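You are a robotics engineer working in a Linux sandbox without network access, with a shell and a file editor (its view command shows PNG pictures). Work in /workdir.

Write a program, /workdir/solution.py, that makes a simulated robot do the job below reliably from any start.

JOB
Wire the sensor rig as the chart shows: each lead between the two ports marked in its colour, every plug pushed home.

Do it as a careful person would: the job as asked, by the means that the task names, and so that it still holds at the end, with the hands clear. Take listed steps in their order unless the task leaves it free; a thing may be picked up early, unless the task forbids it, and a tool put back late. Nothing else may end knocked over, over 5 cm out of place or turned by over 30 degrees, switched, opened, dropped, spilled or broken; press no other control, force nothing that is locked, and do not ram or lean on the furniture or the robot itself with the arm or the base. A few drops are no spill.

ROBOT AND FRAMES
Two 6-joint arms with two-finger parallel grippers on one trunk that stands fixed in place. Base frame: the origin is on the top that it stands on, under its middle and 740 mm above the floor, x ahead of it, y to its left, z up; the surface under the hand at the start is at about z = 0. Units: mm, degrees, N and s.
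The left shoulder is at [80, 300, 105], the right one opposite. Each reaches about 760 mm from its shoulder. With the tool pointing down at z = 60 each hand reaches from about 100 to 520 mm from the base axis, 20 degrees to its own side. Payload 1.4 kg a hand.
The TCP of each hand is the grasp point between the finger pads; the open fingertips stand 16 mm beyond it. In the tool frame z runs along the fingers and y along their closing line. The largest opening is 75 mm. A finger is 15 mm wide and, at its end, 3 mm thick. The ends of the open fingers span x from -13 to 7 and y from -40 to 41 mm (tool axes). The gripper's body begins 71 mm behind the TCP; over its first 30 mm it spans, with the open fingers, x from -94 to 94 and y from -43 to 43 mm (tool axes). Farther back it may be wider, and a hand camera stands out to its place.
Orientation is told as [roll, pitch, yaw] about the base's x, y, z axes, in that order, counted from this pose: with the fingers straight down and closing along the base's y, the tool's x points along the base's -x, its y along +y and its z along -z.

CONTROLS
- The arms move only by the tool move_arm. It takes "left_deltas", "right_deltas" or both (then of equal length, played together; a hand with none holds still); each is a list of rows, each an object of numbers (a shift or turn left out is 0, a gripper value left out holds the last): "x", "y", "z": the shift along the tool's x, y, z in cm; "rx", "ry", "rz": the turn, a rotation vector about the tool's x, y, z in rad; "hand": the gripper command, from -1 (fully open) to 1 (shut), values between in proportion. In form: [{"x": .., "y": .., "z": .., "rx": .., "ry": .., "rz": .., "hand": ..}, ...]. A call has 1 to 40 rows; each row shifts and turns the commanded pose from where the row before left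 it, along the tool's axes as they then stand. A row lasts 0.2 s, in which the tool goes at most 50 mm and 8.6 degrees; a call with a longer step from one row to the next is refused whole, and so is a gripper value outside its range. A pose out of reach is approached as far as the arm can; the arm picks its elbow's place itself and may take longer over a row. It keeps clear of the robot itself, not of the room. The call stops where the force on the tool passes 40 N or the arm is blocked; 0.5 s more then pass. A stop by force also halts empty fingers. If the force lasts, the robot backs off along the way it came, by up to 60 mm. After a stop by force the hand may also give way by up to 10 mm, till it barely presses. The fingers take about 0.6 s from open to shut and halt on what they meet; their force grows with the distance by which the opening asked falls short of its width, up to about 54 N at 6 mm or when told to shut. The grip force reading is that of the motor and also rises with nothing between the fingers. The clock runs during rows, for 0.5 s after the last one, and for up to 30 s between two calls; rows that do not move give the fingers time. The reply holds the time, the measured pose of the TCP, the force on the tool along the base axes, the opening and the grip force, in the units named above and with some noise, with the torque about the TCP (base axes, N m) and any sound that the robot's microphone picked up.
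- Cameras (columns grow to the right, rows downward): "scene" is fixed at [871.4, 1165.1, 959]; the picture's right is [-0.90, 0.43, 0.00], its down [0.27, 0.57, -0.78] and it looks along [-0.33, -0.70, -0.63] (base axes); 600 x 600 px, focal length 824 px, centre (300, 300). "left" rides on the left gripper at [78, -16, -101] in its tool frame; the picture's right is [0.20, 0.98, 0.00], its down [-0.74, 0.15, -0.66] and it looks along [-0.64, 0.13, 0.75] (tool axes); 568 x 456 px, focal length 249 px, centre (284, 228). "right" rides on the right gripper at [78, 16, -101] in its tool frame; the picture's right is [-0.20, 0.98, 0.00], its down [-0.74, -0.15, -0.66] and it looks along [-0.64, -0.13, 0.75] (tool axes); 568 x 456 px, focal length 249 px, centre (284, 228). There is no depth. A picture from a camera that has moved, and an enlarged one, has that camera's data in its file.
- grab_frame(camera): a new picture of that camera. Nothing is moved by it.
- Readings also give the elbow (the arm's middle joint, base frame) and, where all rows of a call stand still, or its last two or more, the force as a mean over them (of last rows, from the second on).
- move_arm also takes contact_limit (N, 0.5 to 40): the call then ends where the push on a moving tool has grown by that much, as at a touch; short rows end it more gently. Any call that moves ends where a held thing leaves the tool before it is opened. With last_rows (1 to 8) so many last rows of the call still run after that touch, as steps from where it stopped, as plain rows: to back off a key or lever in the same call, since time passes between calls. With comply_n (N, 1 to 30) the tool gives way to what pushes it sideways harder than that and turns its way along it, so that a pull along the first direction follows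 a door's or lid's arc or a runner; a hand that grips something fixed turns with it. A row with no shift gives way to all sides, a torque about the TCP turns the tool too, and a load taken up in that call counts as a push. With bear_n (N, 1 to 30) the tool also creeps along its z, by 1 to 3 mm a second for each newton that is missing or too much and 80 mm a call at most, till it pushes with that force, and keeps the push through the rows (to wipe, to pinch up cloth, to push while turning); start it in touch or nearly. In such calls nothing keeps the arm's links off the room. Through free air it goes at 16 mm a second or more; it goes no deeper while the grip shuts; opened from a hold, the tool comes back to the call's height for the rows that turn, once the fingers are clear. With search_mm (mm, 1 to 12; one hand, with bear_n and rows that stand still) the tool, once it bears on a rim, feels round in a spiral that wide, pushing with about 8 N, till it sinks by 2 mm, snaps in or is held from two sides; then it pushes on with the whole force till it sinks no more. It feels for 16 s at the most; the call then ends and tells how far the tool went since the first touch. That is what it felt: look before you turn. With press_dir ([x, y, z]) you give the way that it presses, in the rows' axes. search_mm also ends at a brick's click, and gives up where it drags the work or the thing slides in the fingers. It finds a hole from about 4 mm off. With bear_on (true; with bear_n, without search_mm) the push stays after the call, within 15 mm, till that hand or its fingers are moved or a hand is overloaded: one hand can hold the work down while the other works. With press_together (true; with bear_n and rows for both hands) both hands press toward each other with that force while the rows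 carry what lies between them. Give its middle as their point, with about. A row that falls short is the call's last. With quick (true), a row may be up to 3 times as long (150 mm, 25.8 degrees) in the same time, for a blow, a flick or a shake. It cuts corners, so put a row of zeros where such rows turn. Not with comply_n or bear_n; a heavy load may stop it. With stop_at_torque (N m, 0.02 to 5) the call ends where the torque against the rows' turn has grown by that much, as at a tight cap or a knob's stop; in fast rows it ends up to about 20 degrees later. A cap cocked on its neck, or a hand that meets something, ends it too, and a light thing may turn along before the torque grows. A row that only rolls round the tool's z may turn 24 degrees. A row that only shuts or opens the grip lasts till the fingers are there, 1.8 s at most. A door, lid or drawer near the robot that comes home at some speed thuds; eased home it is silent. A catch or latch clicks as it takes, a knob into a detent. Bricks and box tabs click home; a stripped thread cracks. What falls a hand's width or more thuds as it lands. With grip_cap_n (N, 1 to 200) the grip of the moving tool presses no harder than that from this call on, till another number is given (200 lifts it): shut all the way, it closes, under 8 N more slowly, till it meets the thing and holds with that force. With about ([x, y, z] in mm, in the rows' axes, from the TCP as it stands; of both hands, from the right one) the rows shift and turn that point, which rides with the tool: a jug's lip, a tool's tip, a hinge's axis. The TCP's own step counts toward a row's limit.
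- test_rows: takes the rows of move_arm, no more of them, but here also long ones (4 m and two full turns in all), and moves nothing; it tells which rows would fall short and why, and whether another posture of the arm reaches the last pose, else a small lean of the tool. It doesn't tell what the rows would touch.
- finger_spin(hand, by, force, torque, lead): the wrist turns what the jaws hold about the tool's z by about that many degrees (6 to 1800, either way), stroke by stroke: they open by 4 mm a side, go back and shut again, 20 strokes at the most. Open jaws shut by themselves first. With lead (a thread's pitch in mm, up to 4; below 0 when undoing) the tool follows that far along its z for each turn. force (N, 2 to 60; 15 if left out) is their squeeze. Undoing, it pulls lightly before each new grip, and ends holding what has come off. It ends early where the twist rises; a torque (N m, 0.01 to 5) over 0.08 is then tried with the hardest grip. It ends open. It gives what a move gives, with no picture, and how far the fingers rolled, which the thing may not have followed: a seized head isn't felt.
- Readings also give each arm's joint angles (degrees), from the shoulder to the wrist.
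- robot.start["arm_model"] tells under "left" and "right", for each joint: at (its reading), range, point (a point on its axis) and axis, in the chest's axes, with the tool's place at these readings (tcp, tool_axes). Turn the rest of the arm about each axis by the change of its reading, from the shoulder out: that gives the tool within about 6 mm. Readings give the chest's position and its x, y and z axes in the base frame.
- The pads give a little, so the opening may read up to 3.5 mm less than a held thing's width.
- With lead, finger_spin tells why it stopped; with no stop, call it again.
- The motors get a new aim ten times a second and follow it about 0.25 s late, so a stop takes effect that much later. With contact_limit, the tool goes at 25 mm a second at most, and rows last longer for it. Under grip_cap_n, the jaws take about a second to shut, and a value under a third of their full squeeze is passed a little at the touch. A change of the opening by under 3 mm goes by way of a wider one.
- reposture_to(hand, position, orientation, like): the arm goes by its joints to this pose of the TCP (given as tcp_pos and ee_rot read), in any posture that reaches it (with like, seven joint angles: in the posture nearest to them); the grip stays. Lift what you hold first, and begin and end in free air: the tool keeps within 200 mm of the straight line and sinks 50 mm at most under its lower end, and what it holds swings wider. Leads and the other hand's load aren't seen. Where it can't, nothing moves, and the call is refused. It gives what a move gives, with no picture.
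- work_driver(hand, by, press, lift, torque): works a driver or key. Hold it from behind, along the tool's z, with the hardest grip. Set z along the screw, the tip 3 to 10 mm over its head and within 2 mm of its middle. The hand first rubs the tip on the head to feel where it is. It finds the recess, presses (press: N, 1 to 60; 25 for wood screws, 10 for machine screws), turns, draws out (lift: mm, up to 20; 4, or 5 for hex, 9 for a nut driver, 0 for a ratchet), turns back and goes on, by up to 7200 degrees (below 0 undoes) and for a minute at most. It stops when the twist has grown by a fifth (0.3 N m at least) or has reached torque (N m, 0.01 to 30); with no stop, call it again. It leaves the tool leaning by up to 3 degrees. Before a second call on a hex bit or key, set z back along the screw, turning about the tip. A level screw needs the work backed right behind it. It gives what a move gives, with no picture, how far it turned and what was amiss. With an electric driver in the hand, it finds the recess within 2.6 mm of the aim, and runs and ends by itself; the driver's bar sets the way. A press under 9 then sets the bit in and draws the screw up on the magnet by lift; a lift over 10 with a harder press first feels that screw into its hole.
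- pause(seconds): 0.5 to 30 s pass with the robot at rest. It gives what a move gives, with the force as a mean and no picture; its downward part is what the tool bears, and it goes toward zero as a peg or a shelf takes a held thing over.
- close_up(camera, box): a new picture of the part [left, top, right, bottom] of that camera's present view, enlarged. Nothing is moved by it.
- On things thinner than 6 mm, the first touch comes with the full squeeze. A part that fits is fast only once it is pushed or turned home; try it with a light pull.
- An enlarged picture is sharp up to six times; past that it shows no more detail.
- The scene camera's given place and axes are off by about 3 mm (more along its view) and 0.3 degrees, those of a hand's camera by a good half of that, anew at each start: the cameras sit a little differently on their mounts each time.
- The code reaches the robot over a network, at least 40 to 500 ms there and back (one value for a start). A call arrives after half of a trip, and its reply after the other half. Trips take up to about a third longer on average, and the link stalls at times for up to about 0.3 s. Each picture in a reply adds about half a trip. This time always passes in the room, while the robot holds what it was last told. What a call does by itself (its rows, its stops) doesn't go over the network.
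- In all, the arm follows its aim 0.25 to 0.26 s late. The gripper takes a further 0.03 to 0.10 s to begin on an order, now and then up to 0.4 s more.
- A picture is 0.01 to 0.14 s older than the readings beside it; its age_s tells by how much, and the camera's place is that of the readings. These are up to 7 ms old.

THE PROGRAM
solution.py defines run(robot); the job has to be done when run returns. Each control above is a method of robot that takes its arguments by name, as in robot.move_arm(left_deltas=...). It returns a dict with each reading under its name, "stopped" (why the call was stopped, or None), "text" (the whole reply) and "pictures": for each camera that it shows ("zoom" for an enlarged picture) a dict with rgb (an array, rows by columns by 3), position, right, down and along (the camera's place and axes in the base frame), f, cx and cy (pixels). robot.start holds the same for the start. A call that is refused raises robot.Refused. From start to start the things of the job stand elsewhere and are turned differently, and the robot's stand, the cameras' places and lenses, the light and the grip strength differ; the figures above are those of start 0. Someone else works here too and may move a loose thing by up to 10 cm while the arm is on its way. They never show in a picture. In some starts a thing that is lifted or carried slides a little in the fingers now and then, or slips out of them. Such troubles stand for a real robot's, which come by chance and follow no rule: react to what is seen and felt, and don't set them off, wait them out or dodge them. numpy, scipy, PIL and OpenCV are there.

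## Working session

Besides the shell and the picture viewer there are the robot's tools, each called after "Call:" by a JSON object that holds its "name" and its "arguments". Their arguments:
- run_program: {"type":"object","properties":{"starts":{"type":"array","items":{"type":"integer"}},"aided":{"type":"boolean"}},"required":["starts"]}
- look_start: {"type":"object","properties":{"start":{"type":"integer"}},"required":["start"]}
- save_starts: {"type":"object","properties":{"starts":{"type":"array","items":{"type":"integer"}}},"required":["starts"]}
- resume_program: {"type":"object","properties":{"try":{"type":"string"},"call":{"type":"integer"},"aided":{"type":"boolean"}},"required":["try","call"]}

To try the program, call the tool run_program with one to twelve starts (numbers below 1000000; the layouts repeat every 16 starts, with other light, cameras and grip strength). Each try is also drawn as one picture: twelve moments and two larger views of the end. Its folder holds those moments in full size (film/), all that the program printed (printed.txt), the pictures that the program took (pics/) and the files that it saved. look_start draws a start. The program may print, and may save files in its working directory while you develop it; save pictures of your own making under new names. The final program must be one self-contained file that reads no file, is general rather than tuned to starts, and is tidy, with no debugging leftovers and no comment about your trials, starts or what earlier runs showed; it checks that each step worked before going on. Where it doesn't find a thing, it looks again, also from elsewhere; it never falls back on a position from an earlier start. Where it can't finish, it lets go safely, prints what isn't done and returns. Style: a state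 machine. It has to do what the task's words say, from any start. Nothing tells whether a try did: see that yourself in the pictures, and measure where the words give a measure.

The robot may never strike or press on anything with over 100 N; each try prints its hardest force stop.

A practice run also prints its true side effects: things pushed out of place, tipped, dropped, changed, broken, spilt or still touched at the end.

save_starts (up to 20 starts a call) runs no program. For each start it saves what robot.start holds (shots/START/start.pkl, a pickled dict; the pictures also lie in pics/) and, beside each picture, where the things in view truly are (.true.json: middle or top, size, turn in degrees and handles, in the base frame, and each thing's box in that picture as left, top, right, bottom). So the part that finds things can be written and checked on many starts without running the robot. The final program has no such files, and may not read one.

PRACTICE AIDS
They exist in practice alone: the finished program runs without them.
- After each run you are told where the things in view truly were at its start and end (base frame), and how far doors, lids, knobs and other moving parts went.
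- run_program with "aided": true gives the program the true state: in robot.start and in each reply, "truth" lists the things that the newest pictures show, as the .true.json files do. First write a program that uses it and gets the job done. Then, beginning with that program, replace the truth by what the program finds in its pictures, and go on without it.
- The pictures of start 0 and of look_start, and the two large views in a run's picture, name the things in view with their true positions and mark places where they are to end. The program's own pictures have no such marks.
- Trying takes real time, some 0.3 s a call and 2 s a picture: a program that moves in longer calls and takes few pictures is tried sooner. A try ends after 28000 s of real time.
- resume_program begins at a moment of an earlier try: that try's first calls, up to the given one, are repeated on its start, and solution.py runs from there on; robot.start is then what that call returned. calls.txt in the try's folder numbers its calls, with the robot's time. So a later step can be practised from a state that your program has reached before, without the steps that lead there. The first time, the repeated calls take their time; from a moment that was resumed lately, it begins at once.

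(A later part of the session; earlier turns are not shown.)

Call:
{"name": "run_program", "arguments": {"starts": [0,1,2,3,4,5,6,7,8,9,10,12]}}

```text
start 0: the program ran to its end; ended at 57 s after 30 calls; force stops 0; side effects: none; picture: runs/018_start0/film.png
truly, at the start (base frame, mm): blue lead middle [433.0, 585.0, 3.0]; blue plug middle [380.0, 481.0, 5.0], turned -18.0 degrees; blue plug middle [418.0, 469.0, 5.0], turned -18.0 degrees; yellow lead middle [617.0, 454.0, 3.0]; yellow plug middle [531.0, 371.0, 6.0], turned -37.0 degrees; yellow plug middle [563.0, 347.0, 6.0], turned -37.0 degrees; red lead middle [678.0, 392.0, 3.0]; red plug middle [584.0, 321.0, 6.0], turned -43.0 degrees; red plug middle [613.0, 294.0, 6.0], turned -43.0 degrees; green lead middle [10.0, 70.0, 3.0]; green plug middle [90.0, 171.0, 7.0], turned -47.0 degrees; green plug middle [117.0, 141.0, 7.0], turned -47.0 degrees; purple lead middle [98.0, -18.0, 3.0]; purple plug middle [206.0, 29.0, 5.0], turned -76.0 degrees; purple plug middle [215.0, -10.0, 5.0], turned -76.0 degrees; orange lead middle [145.0, -150.0, 3.0]
truly, at the end (base frame, mm): blue lead middle [433.0, 585.0, 3.0]; blue plug middle [380.0, 481.0, 5.0], turned -18.0 degrees; blue plug middle [418.0, 469.0, 5.0], turned -18.0 degrees; yellow lead middle [617.0, 454.0, 3.0]; yellow plug middle [531.0, 371.0, 6.0], turned -37.0 degrees; yellow plug middle [563.0, 347.0, 6.0], turned -37.0 degrees; red lead middle [678.0, 392.0, 3.0]; red plug middle [584.0, 321.0, 6.0], turned -43.0 degrees; red plug middle [613.0, 294.0, 6.0], turned -43.0 degrees; green lead middle [10.0, 70.0, 3.0]; green plug middle [90.0, 171.0, 7.0], turned -47.0 degrees; green plug middle [117.0,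 141.0, 7.0], turned -47.0 degrees; purple lead middle [98.0, -18.0, 3.0]; purple plug middle [206.0, 29.0, 5.0], turned -76.0 degrees; purple plug middle [215.0, -10.0, 5.0], turned -76.0 degrees; orange lead middle [145.0, -150.0, 3.0]
Not done: the chart could not be read.
plugs 0 setbacks {} sim 57s real 75s cpu 7s

start 1: the program ran to its end; ended at 20 s after 17 calls; force stops 0; side effects: none; picture: runs/018_start1/film.png
truly, at the start (base frame, mm): blue lead middle [522.0, 567.0, 3.0]; blue plug middle [433.0, 490.0, 5.0], turned -39.0 degrees; blue plug middle [464.0, 465.0, 5.0], turned -39.0 degrees; yellow lead middle [633.0, 482.0, 3.0]; yellow plug middle [554.0, 392.0, 6.0], turned -32.0 degrees; yellow plug middle [588.0, 371.0, 6.0], turned -32.0 degrees; red lead middle [680.0, 386.0, 3.0]; red plug middle [590.0, 310.0, 6.0], turned -40.0 degrees; red plug middle [620.0, 284.0, 6.0], turned -40.0 degrees; green lead middle [9.0, -6.0, 3.0]; green plug middle [93.0, 91.0, 7.0], turned -50.0 degrees; green plug middle [119.0, 60.0, 7.0], turned -50.0 degrees; purple lead middle [89.0, -43.0, 3.0]; purple plug middle [186.0, 32.0, 5.0], turned -57.0 degrees; purple plug middle [195.0, -8.0, 5.0], turned -55.0 degrees; orange lead middle [145.0, -126.0, 3.0]
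truly, at the end (base frame, mm): blue lead middle [522.0, 567.0, 3.0]; blue plug middle [433.0, 490.0, 5.0], turned -39.0 degrees; blue plug middle [464.0, 465.0, 5.0], turned -39.0 degrees; yellow lead middle [633.0, 482.0, 3.0]; yellow plug middle [554.0, 392.0, 6.0], turned -32.0 degrees; yellow plug middle [588.0, 371.0, 6.0], turned -32.0 degrees; red lead middle [680.0, 386.0, 3.0]; red plug middle [590.0, 310.0, 6.0], turned -40.0 degrees; red plug middle [620.0, 284.0, 6.0], turned -40.0 degrees; green lead middle [9.0, -6.0, 3.0]; green plug middle [93.0, 91.0, 7.0], turned -50.0 degrees; green plug middle [119.0, 60.0, 7.0], turned -50.0 degrees; purple lead middle [89.0, -43.0, 3.0]; purple plug middle [186.0, 32.0, 5.0], turned -57.0 degrees; purple plug middle [195.0, -8.0, 5.0], turned -55.0 degrees; orange lead middle [145.0, -126.0, 3.0]
Not done: the rig was not found.
plugs 0 setbacks {} sim 20s real 30s cpu 2s

start 2: the program ran to its end; ended at 41 s after 22 calls; force stops 0; side effects: none; picture: runs/018_start2/film.png
truly, at the start (base frame, mm): blue lead middle [447.0, 497.0, 3.0]; blue plug middle [351.0, 429.0, 5.0], turned -45.0 degrees; blue plug middle [379.0, 401.0, 5.0], turned -45.0 degrees; yellow lead middle [610.0, 438.0, 3.0]; yellow plug middle [525.0, 354.0, 6.0], turned -36.0 degrees; yellow plug middle [557.0, 330.0, 6.0], turned -36.0 degrees; red lead middle [684.0, 408.0, 3.0]; red plug middle [610.0, 316.0, 6.0], turned -29.0 degrees; red plug middle [644.0, 296.0, 6.0], turned -29.0 degrees; green lead middle [11.0, 127.0, 3.0]; green plug middle [119.0, 195.0, 7.0], turned -67.0 degrees; green plug middle [135.0, 158.0, 7.0], turned -67.0 degrees; purple lead middle [111.0, -49.0, 3.0]; purple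 plug middle [197.0, 32.0, 5.0], turned -56.0 degrees; purple plug middle [219.0, -1.0, 5.0], turned -56.0 degrees; orange lead middle [190.0, -115.0, 3.0]
truly, at the end (base frame, mm): blue lead middle [447.0, 497.0, 3.0]; blue plug middle [351.0, 429.0, 5.0], turned -45.0 degrees; blue plug middle [379.0, 401.0, 5.0], turned -45.0 degrees; yellow lead middle [610.0, 438.0, 3.0]; yellow plug middle [525.0, 354.0, 6.0], turned -36.0 degrees; yellow plug middle [557.0, 330.0, 6.0], turned -36.0 degrees; red lead middle [684.0, 408.0, 3.0]; red plug middle [610.0, 316.0, 6.0], turned -29.0 degrees; red plug middle [644.0, 296.0, 6.0], turned -29.0 degrees; green lead middle [11.0, 127.0, 3.0]; green plug middle [119.0, 195.0, 7.0], turned -67.0 degrees; green plug middle [135.0, 158.0, 7.0], turned -67.0 degrees; purple lead middle [111.0, -49.0, 3.0]; purple plug middle [197.0, 32.0, 5.0], turned -56.0 degrees; purple plug middle [219.0, -1.0, 5.0], turned -56.0 degrees; orange lead middle [190.0, -115.0, 3.0]
plugs 0 setbacks {} sim 39s real 54s cpu 6s

start 3: the program ran to its end; ended at 48 s after 30 calls; force stops 0; side effects: none; picture: runs/018_start3/film.png
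truly, at the start (base frame, mm): blue lead middle [506.0, 504.0, 3.0]; blue plug middle [397.0, 461.0, 5.0], turned -59.0 degrees; blue plug middle [417.0, 427.0, 5.0], turned -59.0 degrees; yellow lead middle [644.0, 488.0, 3.0]; yellow plug middle [564.0, 399.0, 6.0], turned -33.0 degrees; yellow plug middle [597.0, 378.0, 6.0], turned -33.0 degrees; red lead middle [700.0, 371.0, 3.0]; red plug middle [595.0, 317.0, 6.0], turned -53.0 degrees; red plug middle [619.0, 285.0, 6.0], turned -53.0 degrees; green plug middle [118.0, 101.0, 7.0], turned -43.0 degrees; purple lead middle [140.0, -52.0, 3.0]; purple plug middle [232.0, 21.0, 5.0], turned -62.0 degrees; purple plug middle [251.0, -15.0, 5.0], turned -62.0 degrees; orange lead middle [292.0, -188.0, 3.0]; orange plug middle [330.0, -74.0, 6.0], turned -28.0 degrees; orange plug middle [365.0, -92.0, 6.0], turned -28.0 degrees
truly, at the end (base frame, mm): blue lead middle [506.0, 504.0, 3.0]; blue plug middle [397.0, 461.0, 5.0], turned -59.0 degrees; blue plug middle [417.0, 427.0, 5.0], turned -59.0 degrees; yellow lead middle [644.0, 488.0, 3.0]; yellow plug middle [564.0, 399.0, 6.0], turned -33.0 degrees; yellow plug middle [597.0, 378.0, 6.0], turned -33.0 degrees; red lead middle [700.0, 371.0, 3.0]; red plug middle [595.0, 317.0, 6.0], turned -53.0 degrees; red plug middle [619.0, 285.0, 6.0], turned -53.0 degrees; green plug middle [89.0, 128.0, 7.0], turned -43.0 degrees; green plug middle [118.0, 101.0, 7.0], turned -43.0 degrees; purple lead middle [140.0, -52.0, 3.0]; purple plug middle [232.0, 21.0, 5.0], turned -62.0 degrees; purple plug middle [251.0, -15.0, 5.0], turned -62.0 degrees; orange lead middle [292.0, -188.0, 3.0]; orange plug middle [330.0, -74.0, 6.0], turned -28.0 degrees
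Not done: the chart could not be read.
plugs 0 setbacks {} sim 48s real 79s cpu 7s

start 4: the program ran to its end; ended at 40 s after 22 calls; force stops 0; side effects: none; picture: runs/018_start4/film.png
truly, at the start (base frame, mm): blue lead middle [643.0, 517.0, 4.0]; blue plug middle [534.0, 474.0, 5.0], turned -58.0 degrees; blue plug middle [551.0, 449.0, 5.0], turned -66.0 degrees; yellow lead middle [627.0, 467.0, 4.0]; yellow plug middle [543.0, 390.0, 6.0], turned 126.0 degrees; yellow plug middle [564.0, 365.0, 6.0], turned 149.0 degrees; red lead middle [697.0, 418.0, 3.0]; red plug middle [644.0, 312.0, 6.0], turned -15.0 degrees; red plug middle [683.0, 302.0, 6.0], turned -16.0 degrees; green lead middle [40.0, -16.0, 3.0]; green plug middle [127.0, 78.0, 7.0], turned -52.0 degrees; green plug middle [152.0, 46.0, 7.0], turned -52.0 degrees; purple lead middle [129.0, -79.0, 3.0]; purple plug middle [199.0, 16.0, 5.0], turned -46.0 degrees; purple plug middle [227.0, -13.0, 5.0], turned -46.0 degrees; orange lead middle [240.0, -155.0, 3.0]
truly, at the end (base frame, mm): blue lead middle [643.0, 517.0, 4.0]; blue plug middle [534.0, 474.0, 5.0], turned -58.0 degrees; blue plug middle [551.0, 449.0, 5.0], turned -66.0 degrees; yellow lead middle [627.0, 467.0, 4.0]; yellow plug middle [543.0, 390.0, 6.0], turned 126.0 degrees; yellow plug middle [564.0, 365.0, 6.0], turned 149.0 degrees; red lead middle [697.0, 418.0, 3.0]; red plug middle [644.0, 312.0, 6.0], turned -15.0 degrees; red plug middle [683.0, 302.0, 6.0], turned -16.0 degrees; green lead middle [40.0, -16.0, 3.0]; green plug middle [127.0, 78.0, 7.0], turned -52.0 degrees; green plug middle [152.0, 46.0, 7.0], turned -52.0 degrees; purple lead middle [129.0, -79.0,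 3.0]; purple plug middle [199.0, 16.0, 5.0], turned -46.0 degrees; purple plug middle [227.0, -13.0, 5.0], turned -46.0 degrees; orange lead middle [240.0, -155.0, 3.0]
plugs 0 setbacks {} sim 38s real 56s cpu 6s

start 5: the program ran to its end; ended at 21 s after 17 calls; force stops 0; side effects: none; picture: runs/018_start5/film.png
truly, at the start (base frame, mm): blue lead middle [518.0, 460.0, 3.0]; blue plug middle [416.0, 402.0, 5.0], turned -51.0 degrees; blue plug middle [442.0, 371.0, 5.0], turned -51.0 degrees; yellow lead middle [579.0, 368.0, 3.0]; yellow plug middle [473.0, 312.0, 6.0], turned -53.0 degrees; yellow plug middle [497.0, 280.0, 6.0], turned -53.0 degrees; red lead middle [634.0, 315.0, 3.0]; red plug middle [531.0, 257.0, 6.0], turned -51.0 degrees; green lead middle [-22.0, -8.0, 3.0]; green plug middle [33.0, 108.0, 7.0], turned -34.0 degrees; green plug middle [66.0, 85.0, 7.0], turned -34.0 degrees; purple lead middle [85.0, -138.0, 3.0]; purple plug middle [181.0, -70.0, 5.0], turned -64.0 degrees; purple plug middle [198.0, -106.0, 5.0], turned -64.0 degrees; orange lead middle [165.0, -280.0, 3.0]; orange plug middle [220.0, -173.0, 6.0], turned -37.0 degrees
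truly, at the end (base frame, mm): blue lead middle [518.0, 460.0, 3.0]; blue plug middle [416.0, 402.0, 5.0], turned -51.0 degrees; blue plug middle [442.0, 371.0, 5.0], turned -51.0 degrees; yellow lead middle [579.0, 368.0, 3.0]; yellow plug middle [473.0, 312.0, 6.0], turned -53.0 degrees; yellow plug middle [497.0, 280.0, 6.0], turned -53.0 degrees; red lead middle [634.0, 315.0, 3.0]; red plug middle [531.0, 257.0, 6.0], turned -51.0 degrees; red plug middle [556.0, 226.0, 6.0], turned -51.0 degrees; green lead middle [-22.0, -8.0, 3.0]; green plug middle [33.0, 108.0, 7.0], turned -34.0 degrees; green plug middle [66.0, 85.0, 7.0], turned -34.0 degrees; purple lead middle [85.0, -138.0, 3.0]; purple plug middle [181.0, -70.0, 5.0], turned -64.0 degrees; purple plug middle [198.0, -106.0, 5.0], turned -64.0 degrees; orange lead middle [165.0, -280.0, 3.0]
Not done: the rig was not found.
plugs 0 setbacks {} sim 20s real 39s cpu 2s

start 6: the program ran to its end; ended at 18 s after 17 calls; force stops 0; side effects: none; picture: runs/018_start6/film.png
truly, at the start (base frame, mm): blue lead middle [395.0, 432.0, 3.0]; blue plug middle [290.0, 378.0, 5.0], turned -53.0 degrees; blue plug middle [314.0, 346.0, 5.0], turned -53.0 degrees; yellow lead middle [565.0, 406.0, 3.0]; yellow plug middle [470.0, 324.0, 6.0], turned -44.0 degrees; yellow plug middle [503.0, 310.0, 6.0], turned -46.0 degrees; red lead middle [624.0, 333.0, 4.0]; red plug middle [546.0, 247.0, 6.0], turned 135.0 degrees; red plug middle [575.0, 231.0, 6.0], turned 162.0 degrees; green lead middle [-40.0, 20.0, 3.0]; green plug middle [44.0, 117.0, 7.0], turned -50.0 degrees; green plug middle [70.0, 86.0, 7.0], turned -50.0 degrees; purple lead middle [104.0, -164.0, 4.0];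 purple plug middle [166.0, -65.0, 5.0], turned -40.0 degrees; purple plug middle [196.0, -91.0, 5.0], turned -44.0 degrees; orange lead middle [117.0, -217.0, 3.0]
truly, at the end (base frame, mm): blue lead middle [395.0, 432.0, 3.0]; blue plug middle [290.0, 378.0, 5.0], turned -53.0 degrees; blue plug middle [314.0, 346.0, 5.0], turned -53.0 degrees; yellow lead middle [565.0, 406.0, 3.0]; yellow plug middle [470.0, 324.0, 6.0], turned -44.0 degrees; yellow plug middle [503.0, 310.0, 6.0], turned -46.0 degrees; red lead middle [624.0, 333.0, 4.0]; red plug middle [546.0, 247.0, 6.0], turned 135.0 degrees; red plug middle [575.0, 231.0, 6.0], turned 162.0 degrees; green lead middle [-40.0, 20.0, 3.0]; green plug middle [44.0, 117.0, 7.0], turned -50.0 degrees; green plug middle [70.0, 86.0, 7.0], turned -50.0 degrees; purple lead middle [104.0, -164.0, 4.0]; purple plug middle [166.0, -65.0, 5.0], turned -40.0 degrees; purple plug middle [196.0, -91.0, 5.0], turned -44.0 degrees; orange lead middle [117.0, -217.0, 3.0]
Not done: the rig was not found.
plugs 0 setbacks {} sim 18s real 28s cpu 2s

start 7: the program ran to its end; ended at 35 s after 22 calls; force stops 0; side effects: none; picture: runs/018_start7/film.png
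truly, at the start (base frame, mm): blue lead middle [491.0, 529.0, 3.0]; blue plug middle [398.0, 458.0, 5.0], turned -43.0 degrees; blue plug middle [427.0, 431.0, 5.0], turned -43.0 degrees; yellow lead middle [649.0, 465.0, 3.0]; yellow plug middle [558.0, 387.0, 6.0], turned -40.0 degrees; yellow plug middle [588.0, 362.0, 6.0], turned -40.0 degrees; red lead middle [713.0, 397.0, 3.0]; red plug middle [615.0, 331.0, 6.0], turned -46.0 degrees; red plug middle [642.0, 302.0, 6.0], turned -46.0 degrees; green lead middle [70.0, -28.0, 3.0]; green plug middle [129.0, 85.0, 7.0], turned -37.0 degrees; green plug middle [162.0, 62.0, 7.0], turned -37.0 degrees; purple lead middle [188.0, -102.0, 3.0]; purple plug middle [248.0, -1.0, 5.0], turned -41.0 degrees; purple plug middle [278.0, -28.0, 5.0], turned -41.0 degrees; orange lead middle [260.0, -204.0, 3.0]
truly, at the end (base frame, mm): blue lead middle [491.0, 529.0, 3.0]; blue plug middle [398.0, 458.0, 5.0], turned -43.0 degrees; blue plug middle [427.0, 431.0, 5.0], turned -43.0 degrees; yellow lead middle [649.0, 465.0, 3.0]; yellow plug middle [558.0, 387.0, 6.0], turned -40.0 degrees; yellow plug middle [588.0, 362.0, 6.0], turned -40.0 degrees; red lead middle [713.0, 397.0, 3.0]; red plug middle [615.0, 331.0, 6.0], turned -46.0 degrees; red plug middle [642.0, 302.0, 6.0], turned -46.0 degrees; green lead middle [70.0, -28.0, 3.0]; green plug middle [129.0, 85.0, 7.0], turned -37.0 degrees; green plug middle [162.0, 62.0, 7.0], turned -37.0 degrees; purple lead middle [188.0, -102.0, 3.0]; purple plug middle [248.0, -1.0, 5.0], turned -41.0 degrees; purple plug middle [278.0, -28.0, 5.0], turned -41.0 degrees; orange lead middle [260.0, -204.0, 3.0]
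plugs 0 setbacks {} sim 34s real 53s cpu 5s

start 8: the program ran to its end; ended at 54 s after 30 calls; force stops 0; side effects: none; picture: runs/018_start8/film.png
truly, at the start (base frame, mm): blue lead middle [542.0, 431.0, 4.0]; blue plug middle [431.0, 391.0, 5.0], turned -60.0 degrees; blue plug middle [451.0, 357.0, 5.0], turned -59.0 degrees; yellow lead middle [566.0, 382.0, 4.0]; yellow plug middle [473.0, 310.0, 6.0], turned -43.0 degrees; yellow plug middle [498.0, 280.0, 6.0], turned -42.0 degrees; red lead middle [657.0, 275.0, 3.0]; red plug middle [549.0, 229.0, 6.0], turned -57.0 degrees; red plug middle [570.0, 195.0, 6.0], turned -57.0 degrees; green lead middle [-35.0, 55.0, 3.0]; green plug middle [28.0, 166.0, 7.0], turned -39.0 degrees; green plug middle [60.0, 141.0, 7.0], turned -39.0 degrees; purple lead middle [47.0, -132.0, 4.0]; purple plug middle [124.0, -34.0, 5.0], turned -45.0 degrees; purple plug middle [141.0, -76.0, 5.0], turned -42.0 degrees; orange lead middle [54.0, -193.0, 4.0]
truly, at the end (base frame, mm): blue lead middle [542.0, 431.0, 4.0]; blue plug middle [431.0, 391.0, 5.0], turned -60.0 degrees; blue plug middle [451.0, 357.0, 5.0], turned -59.0 degrees; yellow lead middle [566.0, 382.0, 4.0]; yellow plug middle [473.0, 310.0, 6.0], turned -43.0 degrees; yellow plug middle [498.0, 280.0, 6.0], turned -42.0 degrees; red lead middle [657.0, 275.0, 3.0]; red plug middle [549.0, 229.0, 6.0], turned -57.0 degrees; red plug middle [570.0, 195.0, 6.0], turned -57.0 degrees; green lead middle [-35.0, 55.0, 3.0]; green plug middle [28.0, 166.0, 7.0], turned -39.0 degrees; green plug middle [60.0, 141.0, 7.0], turned -39.0 degrees; purple lead middle [47.0, -132.0, 4.0]; purple plug middle [124.0, -34.0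, 5.0], turned -45.0 degrees; purple plug middle [141.0, -76.0, 5.0], turned -42.0 degrees; orange lead middle [54.0, -193.0, 4.0]
Not done: the chart could not be read.
plugs 0 setbacks {} sim 54s real 81s cpu 7s

start 9: the program ran to its end; ended at 57 s after 30 calls; force stops 0; side effects: none; picture: runs/018_start9/film.png
truly, at the start (base frame, mm): blue lead middle [551.0, 544.0, 3.0]; blue plug middle [461.0, 469.0, 5.0], turned -41.0 degrees; blue plug middle [491.0, 443.0, 5.0], turned -41.0 degrees; yellow lead middle [692.0, 438.0, 3.0]; yellow plug middle [575.0, 409.0, 6.0], turned -70.0 degrees; yellow plug middle [592.0, 374.0, 6.0], turned -63.0 degrees; red lead middle [647.0, 333.0, 4.0]; red plug middle [613.0, 218.0, 6.0], turned -10.0 degrees; red plug middle [651.0, 217.0, 6.0], turned -4.0 degrees; green lead middle [85.0, -49.0, 4.0]; green plug middle [108.0, 77.0, 7.0], turned -19.0 degrees; green plug middle [145.0, 63.0, 7.0], turned -20.0 degrees; purple lead middle [114.0, -99.0, 4.0]; purple plug middle [175.0, 1.0, 5.0], turned -41.0 degrees; purple plug middle [205.0, -25.0, 5.0], turned -41.0 degrees; orange lead middle [198.0, -123.0, 3.0]
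truly, at the end (base frame, mm): blue lead middle [551.0, 544.0, 3.0]; blue plug middle [461.0, 469.0, 5.0], turned -41.0 degrees; blue plug middle [491.0, 443.0, 5.0], turned -41.0 degrees; yellow lead middle [692.0, 438.0, 3.0]; yellow plug middle [575.0, 409.0, 6.0], turned -70.0 degrees; yellow plug middle [592.0, 374.0, 6.0], turned -63.0 degrees; red lead middle [647.0, 333.0, 4.0]; red plug middle [613.0, 218.0, 6.0], turned -10.0 degrees; red plug middle [651.0, 217.0, 6.0], turned -4.0 degrees; green lead middle [85.0, -49.0, 4.0]; green plug middle [108.0, 77.0, 7.0], turned -19.0 degrees; green plug middle [145.0, 63.0, 7.0], turned -20.0 degrees; purple lead middle [114.0, -99.0, 4.0]; purple plug middle [175.0, 1.0, 5.0], turned -41.0 degrees; purple plug middle [205.0, -25.0, 5.0], turned -41.0 degrees; orange lead middle [198.0, -123.0, 3.0]
Not done: the chart could not be read.
plugs 0 setbacks {} sim 56s real 75s cpu 7s

start 10: the program ran to its end; ended at 51 s after 30 calls; force stops 0; side effects: none; picture: runs/018_start10/film.png
truly, at the start (base frame, mm): blue lead middle [560.0, 509.0, 3.0]; blue plug middle [478.0, 426.0, 5.0], turned -35.0 degrees; blue plug middle [510.0, 403.0, 5.0], turned -35.0 degrees; yellow lead middle [634.0, 461.0, 3.0]; yellow plug middle [544.0, 381.0, 6.0], turned -39.0 degrees; yellow plug middle [575.0, 356.0, 6.0], turned -39.0 degrees; red lead middle [721.0, 377.0, 3.0]; red plug middle [611.0, 334.0, 6.0], turned -59.0 degrees; red plug middle [632.0, 300.0, 6.0], turned -59.0 degrees; green lead middle [7.0, 42.0, 3.0]; green plug middle [121.0, 99.0, 7.0], turned -72.0 degrees; green plug middle [133.0, 61.0, 7.0], turned -72.0 degrees; purple lead middle [194.0, -105.0, 3.0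]; purple plug middle [247.0, 0.0, 5.0], turned -36.0 degrees; purple plug middle [279.0, -24.0, 5.0], turned -36.0 degrees; orange lead middle [305.0, -140.0, 3.0]
truly, at the end (base frame, mm): blue lead middle [560.0, 509.0, 3.0]; blue plug middle [478.0, 426.0, 5.0], turned -35.0 degrees; blue plug middle [510.0, 403.0, 5.0], turned -35.0 degrees; yellow lead middle [634.0, 461.0, 3.0]; yellow plug middle [544.0, 381.0, 6.0], turned -39.0 degrees; yellow plug middle [575.0, 356.0, 6.0], turned -39.0 degrees; red lead middle [721.0, 377.0, 3.0]; red plug middle [611.0, 334.0, 6.0], turned -59.0 degrees; red plug middle [632.0, 300.0, 6.0], turned -59.0 degrees; green lead middle [7.0, 42.0, 3.0]; green plug middle [121.0, 99.0, 7.0], turned -72.0 degrees; green plug middle [133.0, 61.0, 7.0], turned -72.0 degrees; purple lead middle [194.0, -105.0, 3.0]; purple plug middle [247.0, 0.0, 5.0], turned -36.0 degrees; purple plug middle [279.0, -24.0, 5.0], turned -36.0 degrees; orange lead middle [305.0, -140.0, 3.0]
Not done: the chart could not be read.
plugs 0 setbacks {} sim 51s real 70s cpu 7s

start 12: the program ran to its end; ended at 48 s after 30 calls; force stops 0; side effects: none; picture: runs/018_start12/film.png
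truly, at the start (base frame, mm): blue lead middle [548.0, 538.0, 3.0]; blue plug middle [455.0, 467.0, 5.0], turned -43.0 degrees; blue plug middle [484.0, 439.0, 5.0], turned -43.0 degrees; yellow lead middle [636.0, 447.0, 4.0]; yellow plug middle [538.0, 375.0, 5.0], turned -45.0 degrees; yellow plug middle [568.0, 351.0, 5.0], turned -42.0 degrees; red lead middle [687.0, 408.0, 4.0]; red plug middle [627.0, 307.0, 6.0], turned -24.0 degrees; red plug middle [663.0, 292.0, 6.0], turned -21.0 degrees; green lead middle [4.0, 111.0, 3.0]; green plug middle [127.0, 147.0, 7.0], turned -82.0 degrees; green plug middle [132.0, 107.0, 7.0], turned -82.0 degrees; purple lead middle [112.0, -59.0, 3.0]; purple plug middle [218.0, -7.0, 5.0], turned -54.0 degrees; orange lead middle [180.0, -132.0, 3.0]; orange plug middle [248.0, -33.0, 6.0], turned -44.0 degrees
truly, at the end (base frame, mm): blue lead middle [548.0, 538.0, 3.0]; blue plug middle [455.0, 467.0, 5.0], turned -43.0 degrees; yellow lead middle [636.0, 447.0, 4.0]; yellow plug middle [538.0, 375.0, 5.0], turned -45.0 degrees; yellow plug middle [568.0, 351.0, 5.0], turned -42.0 degrees; red lead middle [687.0, 408.0, 4.0]; red plug middle [627.0, 307.0, 6.0], turned -24.0 degrees; red plug middle [663.0, 292.0, 6.0], turned -21.0 degrees; green lead middle [4.0, 111.0, 3.0]; green plug middle [127.0, 147.0, 7.0], turned -82.0 degrees; green plug middle [132.0, 107.0, 7.0], turned -82.0 degrees; purple lead middle [112.0, -59.0, 3.0]; purple plug middle [218.0, -7.0, 5.0], turned -54.0 degrees; orange lead middle [180.0, -132.0, 3.0]; orange plug middle [248.0, -33.0, 6.0], turned -44.0 degrees; orange plug middle [277.0, -61.0, 6.0], turned -44.0 degrees
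Not done: the chart could not be read.
plugs 0 setbacks {} sim 48s real 77s cpu 7s
```

```bash
cd /workdir; ls; wc -l src/*.py dev/*.py; cat mk.sh; cat src/1_base.py src/2_view.py
```

```text
__pycache__
b.sh
dev
kin.py
mk.sh
mont.py
pics
runs
shots
solution.py
src
start0
v
   146 src/1_base.py
   210 src/2_view.py
   206 src/3_plug.py
   245 src/4_arm.py
   189 src/5_plan.py
   396 src/6_job.py
    43 dev/an.py
    82 dev/dbg.py
    22 dev/e1.py
    13 dev/e2.py
    22 dev/e3.py
     7 dev/e4.py
    15 dev/e5.py
    15 dev/e6.py
    28 dev/e7.py
    35 dev/gen_cal.py
    38 dev/kin.py
    69 dev/lib.py
    38 dev/lib2.py
    19 dev/t_base.py
    16 dev/t_cal.py
    30 dev/t_cal2.py
    25 dev/t_plug.py
    20 dev/t_reach.py
    35 dev/t_rig.py
  1964 total
#!/bin/bash
# mk.sh '<json cfg>'  : development build ;  mk.sh final : the final file
cd /workdir
if [ "$1" = final ]; then cat src/[0-9]*.py > solution.py; else echo "${1:-{\}}" > dev/cfg.json; cat src/[0-9]*.py dev/dbg.py > solution.py; fi
python3 -m py_compile solution.py && echo built
"""Wire the sensor rig as its chart shows.

The left arm does the work; the right one is parked out of its way.  The arm first
finds the rig and calibrates itself on the rig's ports.  It then takes each plug
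from the table, turns it upright in a light grip against a side wall of the rig,
lines it up over its port and pushes until it snaps home.

Lengths are in mm, angles in degrees, forces in N.  Unless said otherwise, places
are in the rig's frame: origin on the table under the rig's middle, x along the
rows of ports, y toward the data logger, z up.
"""
from collections import namedtuple
from itertools import product

import cv2
import numpy as np
from scipy.optimize import least_squares
from scipy.spatial.transform import Rotation

# ------------------------------------------------------------------ the parts

# A kind of plug: the body's width and thickness, the length of the metal tip,
# and the size of the white rim round the port that takes it.
Kind = namedtuple("Kind", "width thickness tip rim")
USB = Kind(17.0, 10.0, 9.0, (6.5, 14.0))
SYNC = Kind(11.0, 11.0, 14.0, (5.4, 5.4))
POWER = Kind(12.0, 12.0, 10.0, (7.4, 7.4))
JACK = Kind(14.0, 14.0, 30.0, (8.3, 8.3))
BODY = 30.0
SLEEVE = 10.0

TOP = 36.0
PORTS = np.array([(x, 45.0, TOP) for x in (-120, -72, -24, 24, 72, 120)]
                 + [(x, -49.0, TOP) for x in (-132, -84, -24, 24, 84, 132)])
PORT_KINDS = [USB, SYNC, POWER, USB, JACK, SYNC, USB, SYNC, POWER, JACK, USB, SYNC]

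# The rig's blocks as (lowest corner, highest corner).
LOGGER = np.array([(-150, 25, 0), (150, 90, TOP)])
CAMERA_A = np.array([(-155, -93, 0), (-61, -33, TOP)])
AMPLIFIER = np.array([(-46, -93, 0), (46, -33, TOP)])
CAMERA_B = np.array([(61, -93, 0), (155, -33, TOP)])
PLATE = np.array([(-175, -100, 0), (175, 100, 4.0)])
BLOCKS = (LOGGER, CAMERA_A, AMPLIFIER, CAMERA_B, PLATE)

# The chart is a view of the rig from above, drawn on a sheet that leans back.
CHART_SCALE = 1.2
CHART_LEAN = 64.0
CHART_HALF = np.array([212.0, 156.0])

# Each paint as (hue, tolerance of the hue, least saturation).
PAINTS = {"red": (5, 11, 0.60), "orange": (23, 6.5, 0.70), "yellow": (47, 7, 0.66),
          "green": (122, 30, 0.38), "blue": (223, 18, 0.42), "purple": (273, 22, 0.36),
          "teal": (182, 18, 0.40)}
LEAD_COLOURS = ("red", "orange", "yellow", "green", "blue", "purple")
WOOD = np.array([1.0, 0.82, 0.545])

UP = np.array([0.0, 0.0, 1.0])


# ------------------------------------------------------------------- geometry

def unit(v):
    v = np.asarray(v, float)
    return v / np.linalg.norm(v, axis=-1, keepdims=True)


def wrap(angle):
    return (angle + 180.0) % 360.0 - 180.0


def azimuth(v):
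    return np.degrees(np.arctan2(v[..., 1], v[..., 0]))


def heading(angle):
    a = np.radians(angle)
    return np.stack([np.cos(a), np.sin(a), np.zeros_like(a)], -1)


def euler(order, *angles):
    angles = np.stack(np.broadcast_arrays(*angles), -1).astype(float)
    turns = Rotation.from_euler(order, angles.reshape(-1, len(order)), degrees=True)
    return turns.as_matrix().reshape(angles.shape[:-1] + (3, 3))


def turn_vector(R):
    return Rotation.from_matrix(R).as_rotvec()


def frame(R=np.eye(3), p=(0.0, 0.0, 0.0)):
    """The 4 x 4 pose (or a stack of them) with these axes and this origin."""
    R, p = np.asarray(R, float), np.asarray(p, float)
    T = np.zeros(np.broadcast_shapes(R.shape[:-2], p.shape[:-1]) + (4, 4))
    T[..., :3, :3], T[..., :3, 3], T[..., 3, 3] = R, p, 1.0
    return T


def nudge(x):
    """The pose for a shift x[:3] and a rotation vector x[3:]."""
    return frame(Rotation.from_rotvec(x[3:6], degrees=True).as_matrix(), x[:3])


def shifted(T, by):
    return frame(T[..., :3, :3], T[..., :3, 3] + by)


def placed(R, point, target):
    """The pose with axes R that brings its own `point` to `target`."""
    return frame(R, target - R @ np.asarray(point, float))


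def apply(T, points):
    return np.asarray(points, float) @ T[:3, :3].T + T[:3, 3]


def invert(T):
    return np.linalg.inv(T)


def between(A, B, shares):
    """Poses on the straight way from A to B."""
    spin = turn_vector(A[:3, :3].T @ B[:3, :3])
    R = A[:3, :3] @ Rotation.from_rotvec(np.outer(shares, spin)).as_matrix()
    return frame(R, A[:3, 3] + np.outer(shares, B[:3, 3] - A[:3, 3]))


def separation(A, B):
    """The distance and the angle between two poses."""
    cosine = (np.sum(A[:3, :3] * B[:3, :3]) - 1) / 2
    return np.linalg.norm(A[:3, 3] - B[:3, 3]), np.degrees(np.arccos(np.clip(cosine, -1, 1)))


def tool_axes(facing, tilt, roll=0.0):
    """Fingers down, the camera's side toward the azimuth `facing` and lifted by `tilt`."""
    return euler("ZXY", facing, roll, -np.asarray(tilt, float)) @ np.diag([1.0, -1.0, -1.0])


def box_distance(points, box):
    beyond = np.maximum(box[0] - points, points - box[1])
    return np.linalg.norm(np.maximum(beyond, 0), axis=-1) + np.minimum(beyond.max(-1), 0)


def corners(box):
    return np.array(list(product(*box.T)))


# ------------------------------------------------------------------- pictures

class View:
    """A picture and the pose of its camera."""

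    def __init__(self, rgb, pose, focal, centre):
        self.rgb, self.pose, self.focal, self.centre = rgb, pose, focal, np.asarray(centre, float)
        self.size = np.array(rgb.shape[1::-1])

    def moved(self, pose):
        return View(self.rgb, pose, self.focal, self.centre)

    def local(self, points):
        return (np.asarray(points, float) - self.pose[:3, 3]) @ self.pose[:3, :3]

    def project(self, points):
        p = self.local(points)
        return self.centre + self.focal * p[..., :2] / np.maximum(p[..., 2:], 1.0)

    def scale(self, points):
        """Pixels to the millimetre at these points."""
        return self.focal / np.maximum(self.local(points)[..., 2], 1.0)

    def shows(self, points, margin=0.0):
        u = self.project(points)
        inside = np.all((u >= margin) & (u <= self.size - 1 - margin), -1)
        return inside & (self.local(points)[..., 2] > 1.0)

    def rays(self, pixels):
        u = (np.asarray(pixels, float) - self.centre) / self.focal
        return np.concatenate([u, np.ones_like(u[..., :1])], -1) @ self.pose[:3, :3].T

    def on_level(self, pixels, height):
        rays, origin = self.rays(pixels), self.pose[:3, 3]
        return origin + rays * ((height - origin[2]) / np.minimum(rays[..., 2:], -1e-3))

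    def flat(self, plane, half, step, image=None):
        """The picture as it lies on the x-y plane of the pose `plane`, and the grid there."""
        xs, ys = (np.arange(-h, h + step / 2, step) for h in half)
        grid = apply(plane, np.stack([*np.meshgrid(xs, ys), np.zeros((len(ys), len(xs)))], -1))
        image = self.rgb if image is None else image
        blur = 0.4 * step * self.scale(plane[:3, 3])
        if 0.6 < blur < 10:
            image = cv2.GaussianBlur(image, (0, 0), blur)
        return cv2.remap(image, self.project(grid).astype(np.float32), None, cv2.INTER_LINEAR), grid


def camera_pose(picture):
    axes = np.array([picture["right"], picture["down"], picture["along"]], float).T
    return frame(Rotation.from_matrix(axes).as_matrix(), picture["position"])


def hsv(rgb):
    return cv2.split(cv2.cvtColor(rgb.astype(np.float32) / 255, cv2.COLOR_RGB2HSV))


def white_balance(rgb):
    """Gains that take a camera's colour cast off the wooden table."""
    hue, saturation, value = hsv(rgb)
    wood = (abs(hue - 36) < 14) & (abs(saturation - 0.47) < 0.2) & (abs(value - 0.62) < 0.33)
    if wood.mean() < 0.03:
        return np.ones(3)
    gains = WOOD / np.median(rgb[wood] / rgb[wood][:, :1], 0)
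    return gains / gains.max()


def paint_mask(rgb, colour):
    middle, tolerance, least = PAINTS[colour]
    hue, saturation, value = hsv(rgb)
    mask = (abs(wrap(hue - middle)) < tolerance) & (saturation > least) & (saturation * value > 0.06)
    return mask.astype(np.uint8)


def peaks(image, least, apart):
    """Sub-pixel places (column, row) and heights of an image's peaks, highest first."""
    tallest = cv2.dilate(image, np.ones((2 * apart + 1,) * 2, np.uint8))
    rows, cols = np.nonzero(((image >= tallest) & (image > least))[1:-1, 1:-1])
    found = []
    for r, c in sorted(zip(rows + 1, cols + 1), key=lambda at: -image[at]):
        if all(max(abs(c - u[0]), abs(r - u[1])) > apart for u, _ in found):
            shift = [0.5 * (a - b) / min(a + b - 2 * m, -1e-6)
                     for a, m, b in (image[r, c - 1:c + 2], image[r - 1:r + 2, c])]
            found.append((np.array([c, r]) + shift, float(image[r, c])))
    return found


def at_pixels(image, pixels):
    pixels = np.asarray(pixels, np.float32)
    values = cv2.remap(image.astype(np.float32), pixels.reshape(1, -1, 2), None, cv2.INTER_LINEAR)
    return values.reshape(pixels.shape[:-1] + image.shape[2:])


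# ---------------------------------------------------------- the rig, the chart

def rig_guesses(view):
    """Rough poses of the rig, from its red amplifier and its teal camera beside it."""
    image, grid = view.flat(frame(p=(300, 200, TOP / 2)), (600, 600), 4.0)
    middles = {}
    for colour in ("red", "teal"):
        mask = cv2.morphologyEx(paint_mask(image, colour), cv2.MORPH_CLOSE, np.ones((3, 3)))
        mask = cv2.morphologyEx(mask, cv2.MORPH_OPEN, np.ones((5, 5)))
        _, _, stats, centres = cv2.connectedComponentsWithStats(mask)
        middles[colour] = [at_pixels(grid, c) for c, s in zip(centres[1:], stats[1:])
                           if 2000 < 16 * s[4] < 16000]
    for red, teal in product(middles["red"], middles["teal"]):
        if 75 < np.linalg.norm(teal - red) < 145:
            between_them = (AMPLIFIER.mean(0) + CAMERA_B.mean(0)) / 2
            yield placed(euler("Z", azimuth(teal - red)), between_them, (red + teal) / 2)


def port_pattern(kind, step, blur):
    """What a port looks like from above: a black hole in a thin white rim."""
    half = np.array(kind.rim) / 2
    x, y = np.meshgrid(*(np.arange(-n, n + 1) * step for n in np.round((half + 2.0) / step)))
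    outside = np.maximum(abs(x) - half[0], abs(y) - half[1]) if kind is USB else np.hypot(x, y) - half[0]
    width = np.hypot(0.3, blur)
    rim = 0.2 / width * np.exp(-0.5 * (outside / width) ** 2)
    return (rim + 0.1 * np.tanh(outside / width)).astype(np.float32)


def port_sightings(view, port, reach):
    """Places near where the port should be that look like it, each with its likeness."""
    step, kind = 0.25, PORT_KINDS[port]
    if not view.shows(PORTS[port], -reach * view.scale(PORTS[port])):
        return []
    pattern = port_pattern(kind, step, 0.7 / view.scale(PORTS[port]))
    half = (np.array(pattern.shape[::-1]) - 1) / 2 * step + reach
    image, _ = view.flat(frame(p=PORTS[port]), half, step, view.rgb.min(2))
    likeness = cv2.matchTemplate(image.astype(np.float32), pattern, cv2.TM_CCOEFF_NORMED)
    return [(PORTS[port] + [*(u * step - reach), 0], score) for u, score in peaks(likeness, 0.5, 8)[:3]]


def find_ports(view, reach):
    """The pixels of those ports that agree on one small shift, turn and scale of the rig."""
    seen = [(port, place, score) for port in range(len(PORTS))
            for place, score in port_sightings(view, port, reach)]
    if len(seen) < 3:
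        return {}
    ports, places, scores = (np.array(column) for column in zip(*seen))
    model, found = PORTS[ports, :2] @ [1, 1j], places[:, :2] @ [1, 1j]
    slack, best, best_score = 1.0 + 0.12 * reach, {}, 0.0
    for a, b in product(range(len(seen)), repeat=2):
        if ports[a] >= ports[b]:
            continue
        factor = (found[b] - found[a]) / (model[b] - model[a])
        misses = abs(found[a] + factor * (model - model[a]) - found)
        agreeing = {ports[i]: i for i in np.argsort(scores) if misses[i] < slack}
        score = sum(scores[i] - 0.3 * misses[i] / slack for i in agreeing.values())
        if abs(factor - 1) < 0.15 and len(agreeing) >= 3 and score > best_score:
            best, best_score = agreeing, score
    return {int(port): view.project(places[i]) for port, i in best.items()}


def refit_camera(view, pixels, freedom=20.0):
    """The view with its camera moved so that the ports fall on their pixels."""
    points, seen = PORTS[list(pixels)], np.array(list(pixels.values()))

    def misses(x):
        off = (view.moved(view.pose @ nudge(x)).project(points) - seen) / view.scale(points)[:, None]
        return np.r_[off.ravel() / 0.3, x[:3] / freedom, x[3:] / (0.1 * freedom)]

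    return view.moved(view.pose @ nudge(least_squares(misses, np.zeros(6), loss="soft_l1").x))


def chart_pose(x):
    """The pose of the sheet's middle for its x, y, azimuth and a change of lean and height."""
    lean = CHART_LEAN + x[3]
    return frame(euler("ZX", x[2], lean), (x[0], x[1], CHART_HALF[1] * np.sin(np.radians(lean)) + x[4]))


def chart_marks(view, sheet):
    """For each colour, the two round marks in white rims near the plane of `sheet`."""
    step = 0.75
    image, grid = view.flat(sheet, CHART_HALF + (110, 50), step)
    whiteness = image.min(2)
    ring = heading(np.arange(0, 360, 15))[:, :2] / step
    marks = {}
    for colour in LEAD_COLOURS:
        mask = cv2.morphologyEx(paint_mask(image, colour), cv2.MORPH_CLOSE, np.ones((3, 3)))
        depth = cv2.GaussianBlur(cv2.distanceTransform(mask, cv2.DIST_L2, 5), (0, 0), 1.0) * step
        ranked = []
        for u, radius in peaks(depth, 2.6, 10):
            profile = at_pixels(whiteness, u + np.arange(radius, 2.2 * radius + 2, 0.5)[:, None, None] * ring)
            contrast = np.percentile(profile.max(0), 20) - at_pixels(whiteness, u)
            if radius < 9 and contrast > 25:
                ranked.append((radius * contrast, at_pixels(grid, u)))
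        marks[colour] = [place for _, place in sorted(ranked, key=lambda mark: -mark[0])[:2]]
    return marks


def read_chart(view, guess):
    """The pair of ports for each colour and the sheet's pose, or None if the view doesn't tell."""
    marks = chart_marks(view, chart_pose(guess))
    if any(len(pair) < 2 for pair in marks.values()):
        return None
    ends = np.array([sorted(pair, key=lambda place: -place[2]) for pair in marks.values()])
    ports = np.argsort(np.argsort(ends[..., 0], 0), 0) + [0, len(PORTS) // 2]
    drawn = PORTS[ports.ravel()] * [CHART_SCALE, CHART_SCALE, 0]
    seen = view.project(ends.reshape(-1, 3))

    def misses(x):
        points = apply(chart_pose(x), drawn)
        return np.r_[((view.project(points) - seen) / view.scale(points)[:, None]).ravel(), x[3:] / 5]

    fit = least_squares(misses, guess)
    if abs(fit.fun).max() > 6 or any(PORT_KINDS[a] is not PORT_KINDS[b] for a, b in ports):
        return None
    return dict(zip(marks, ports.tolist())), chart_pose(fit.x)
```

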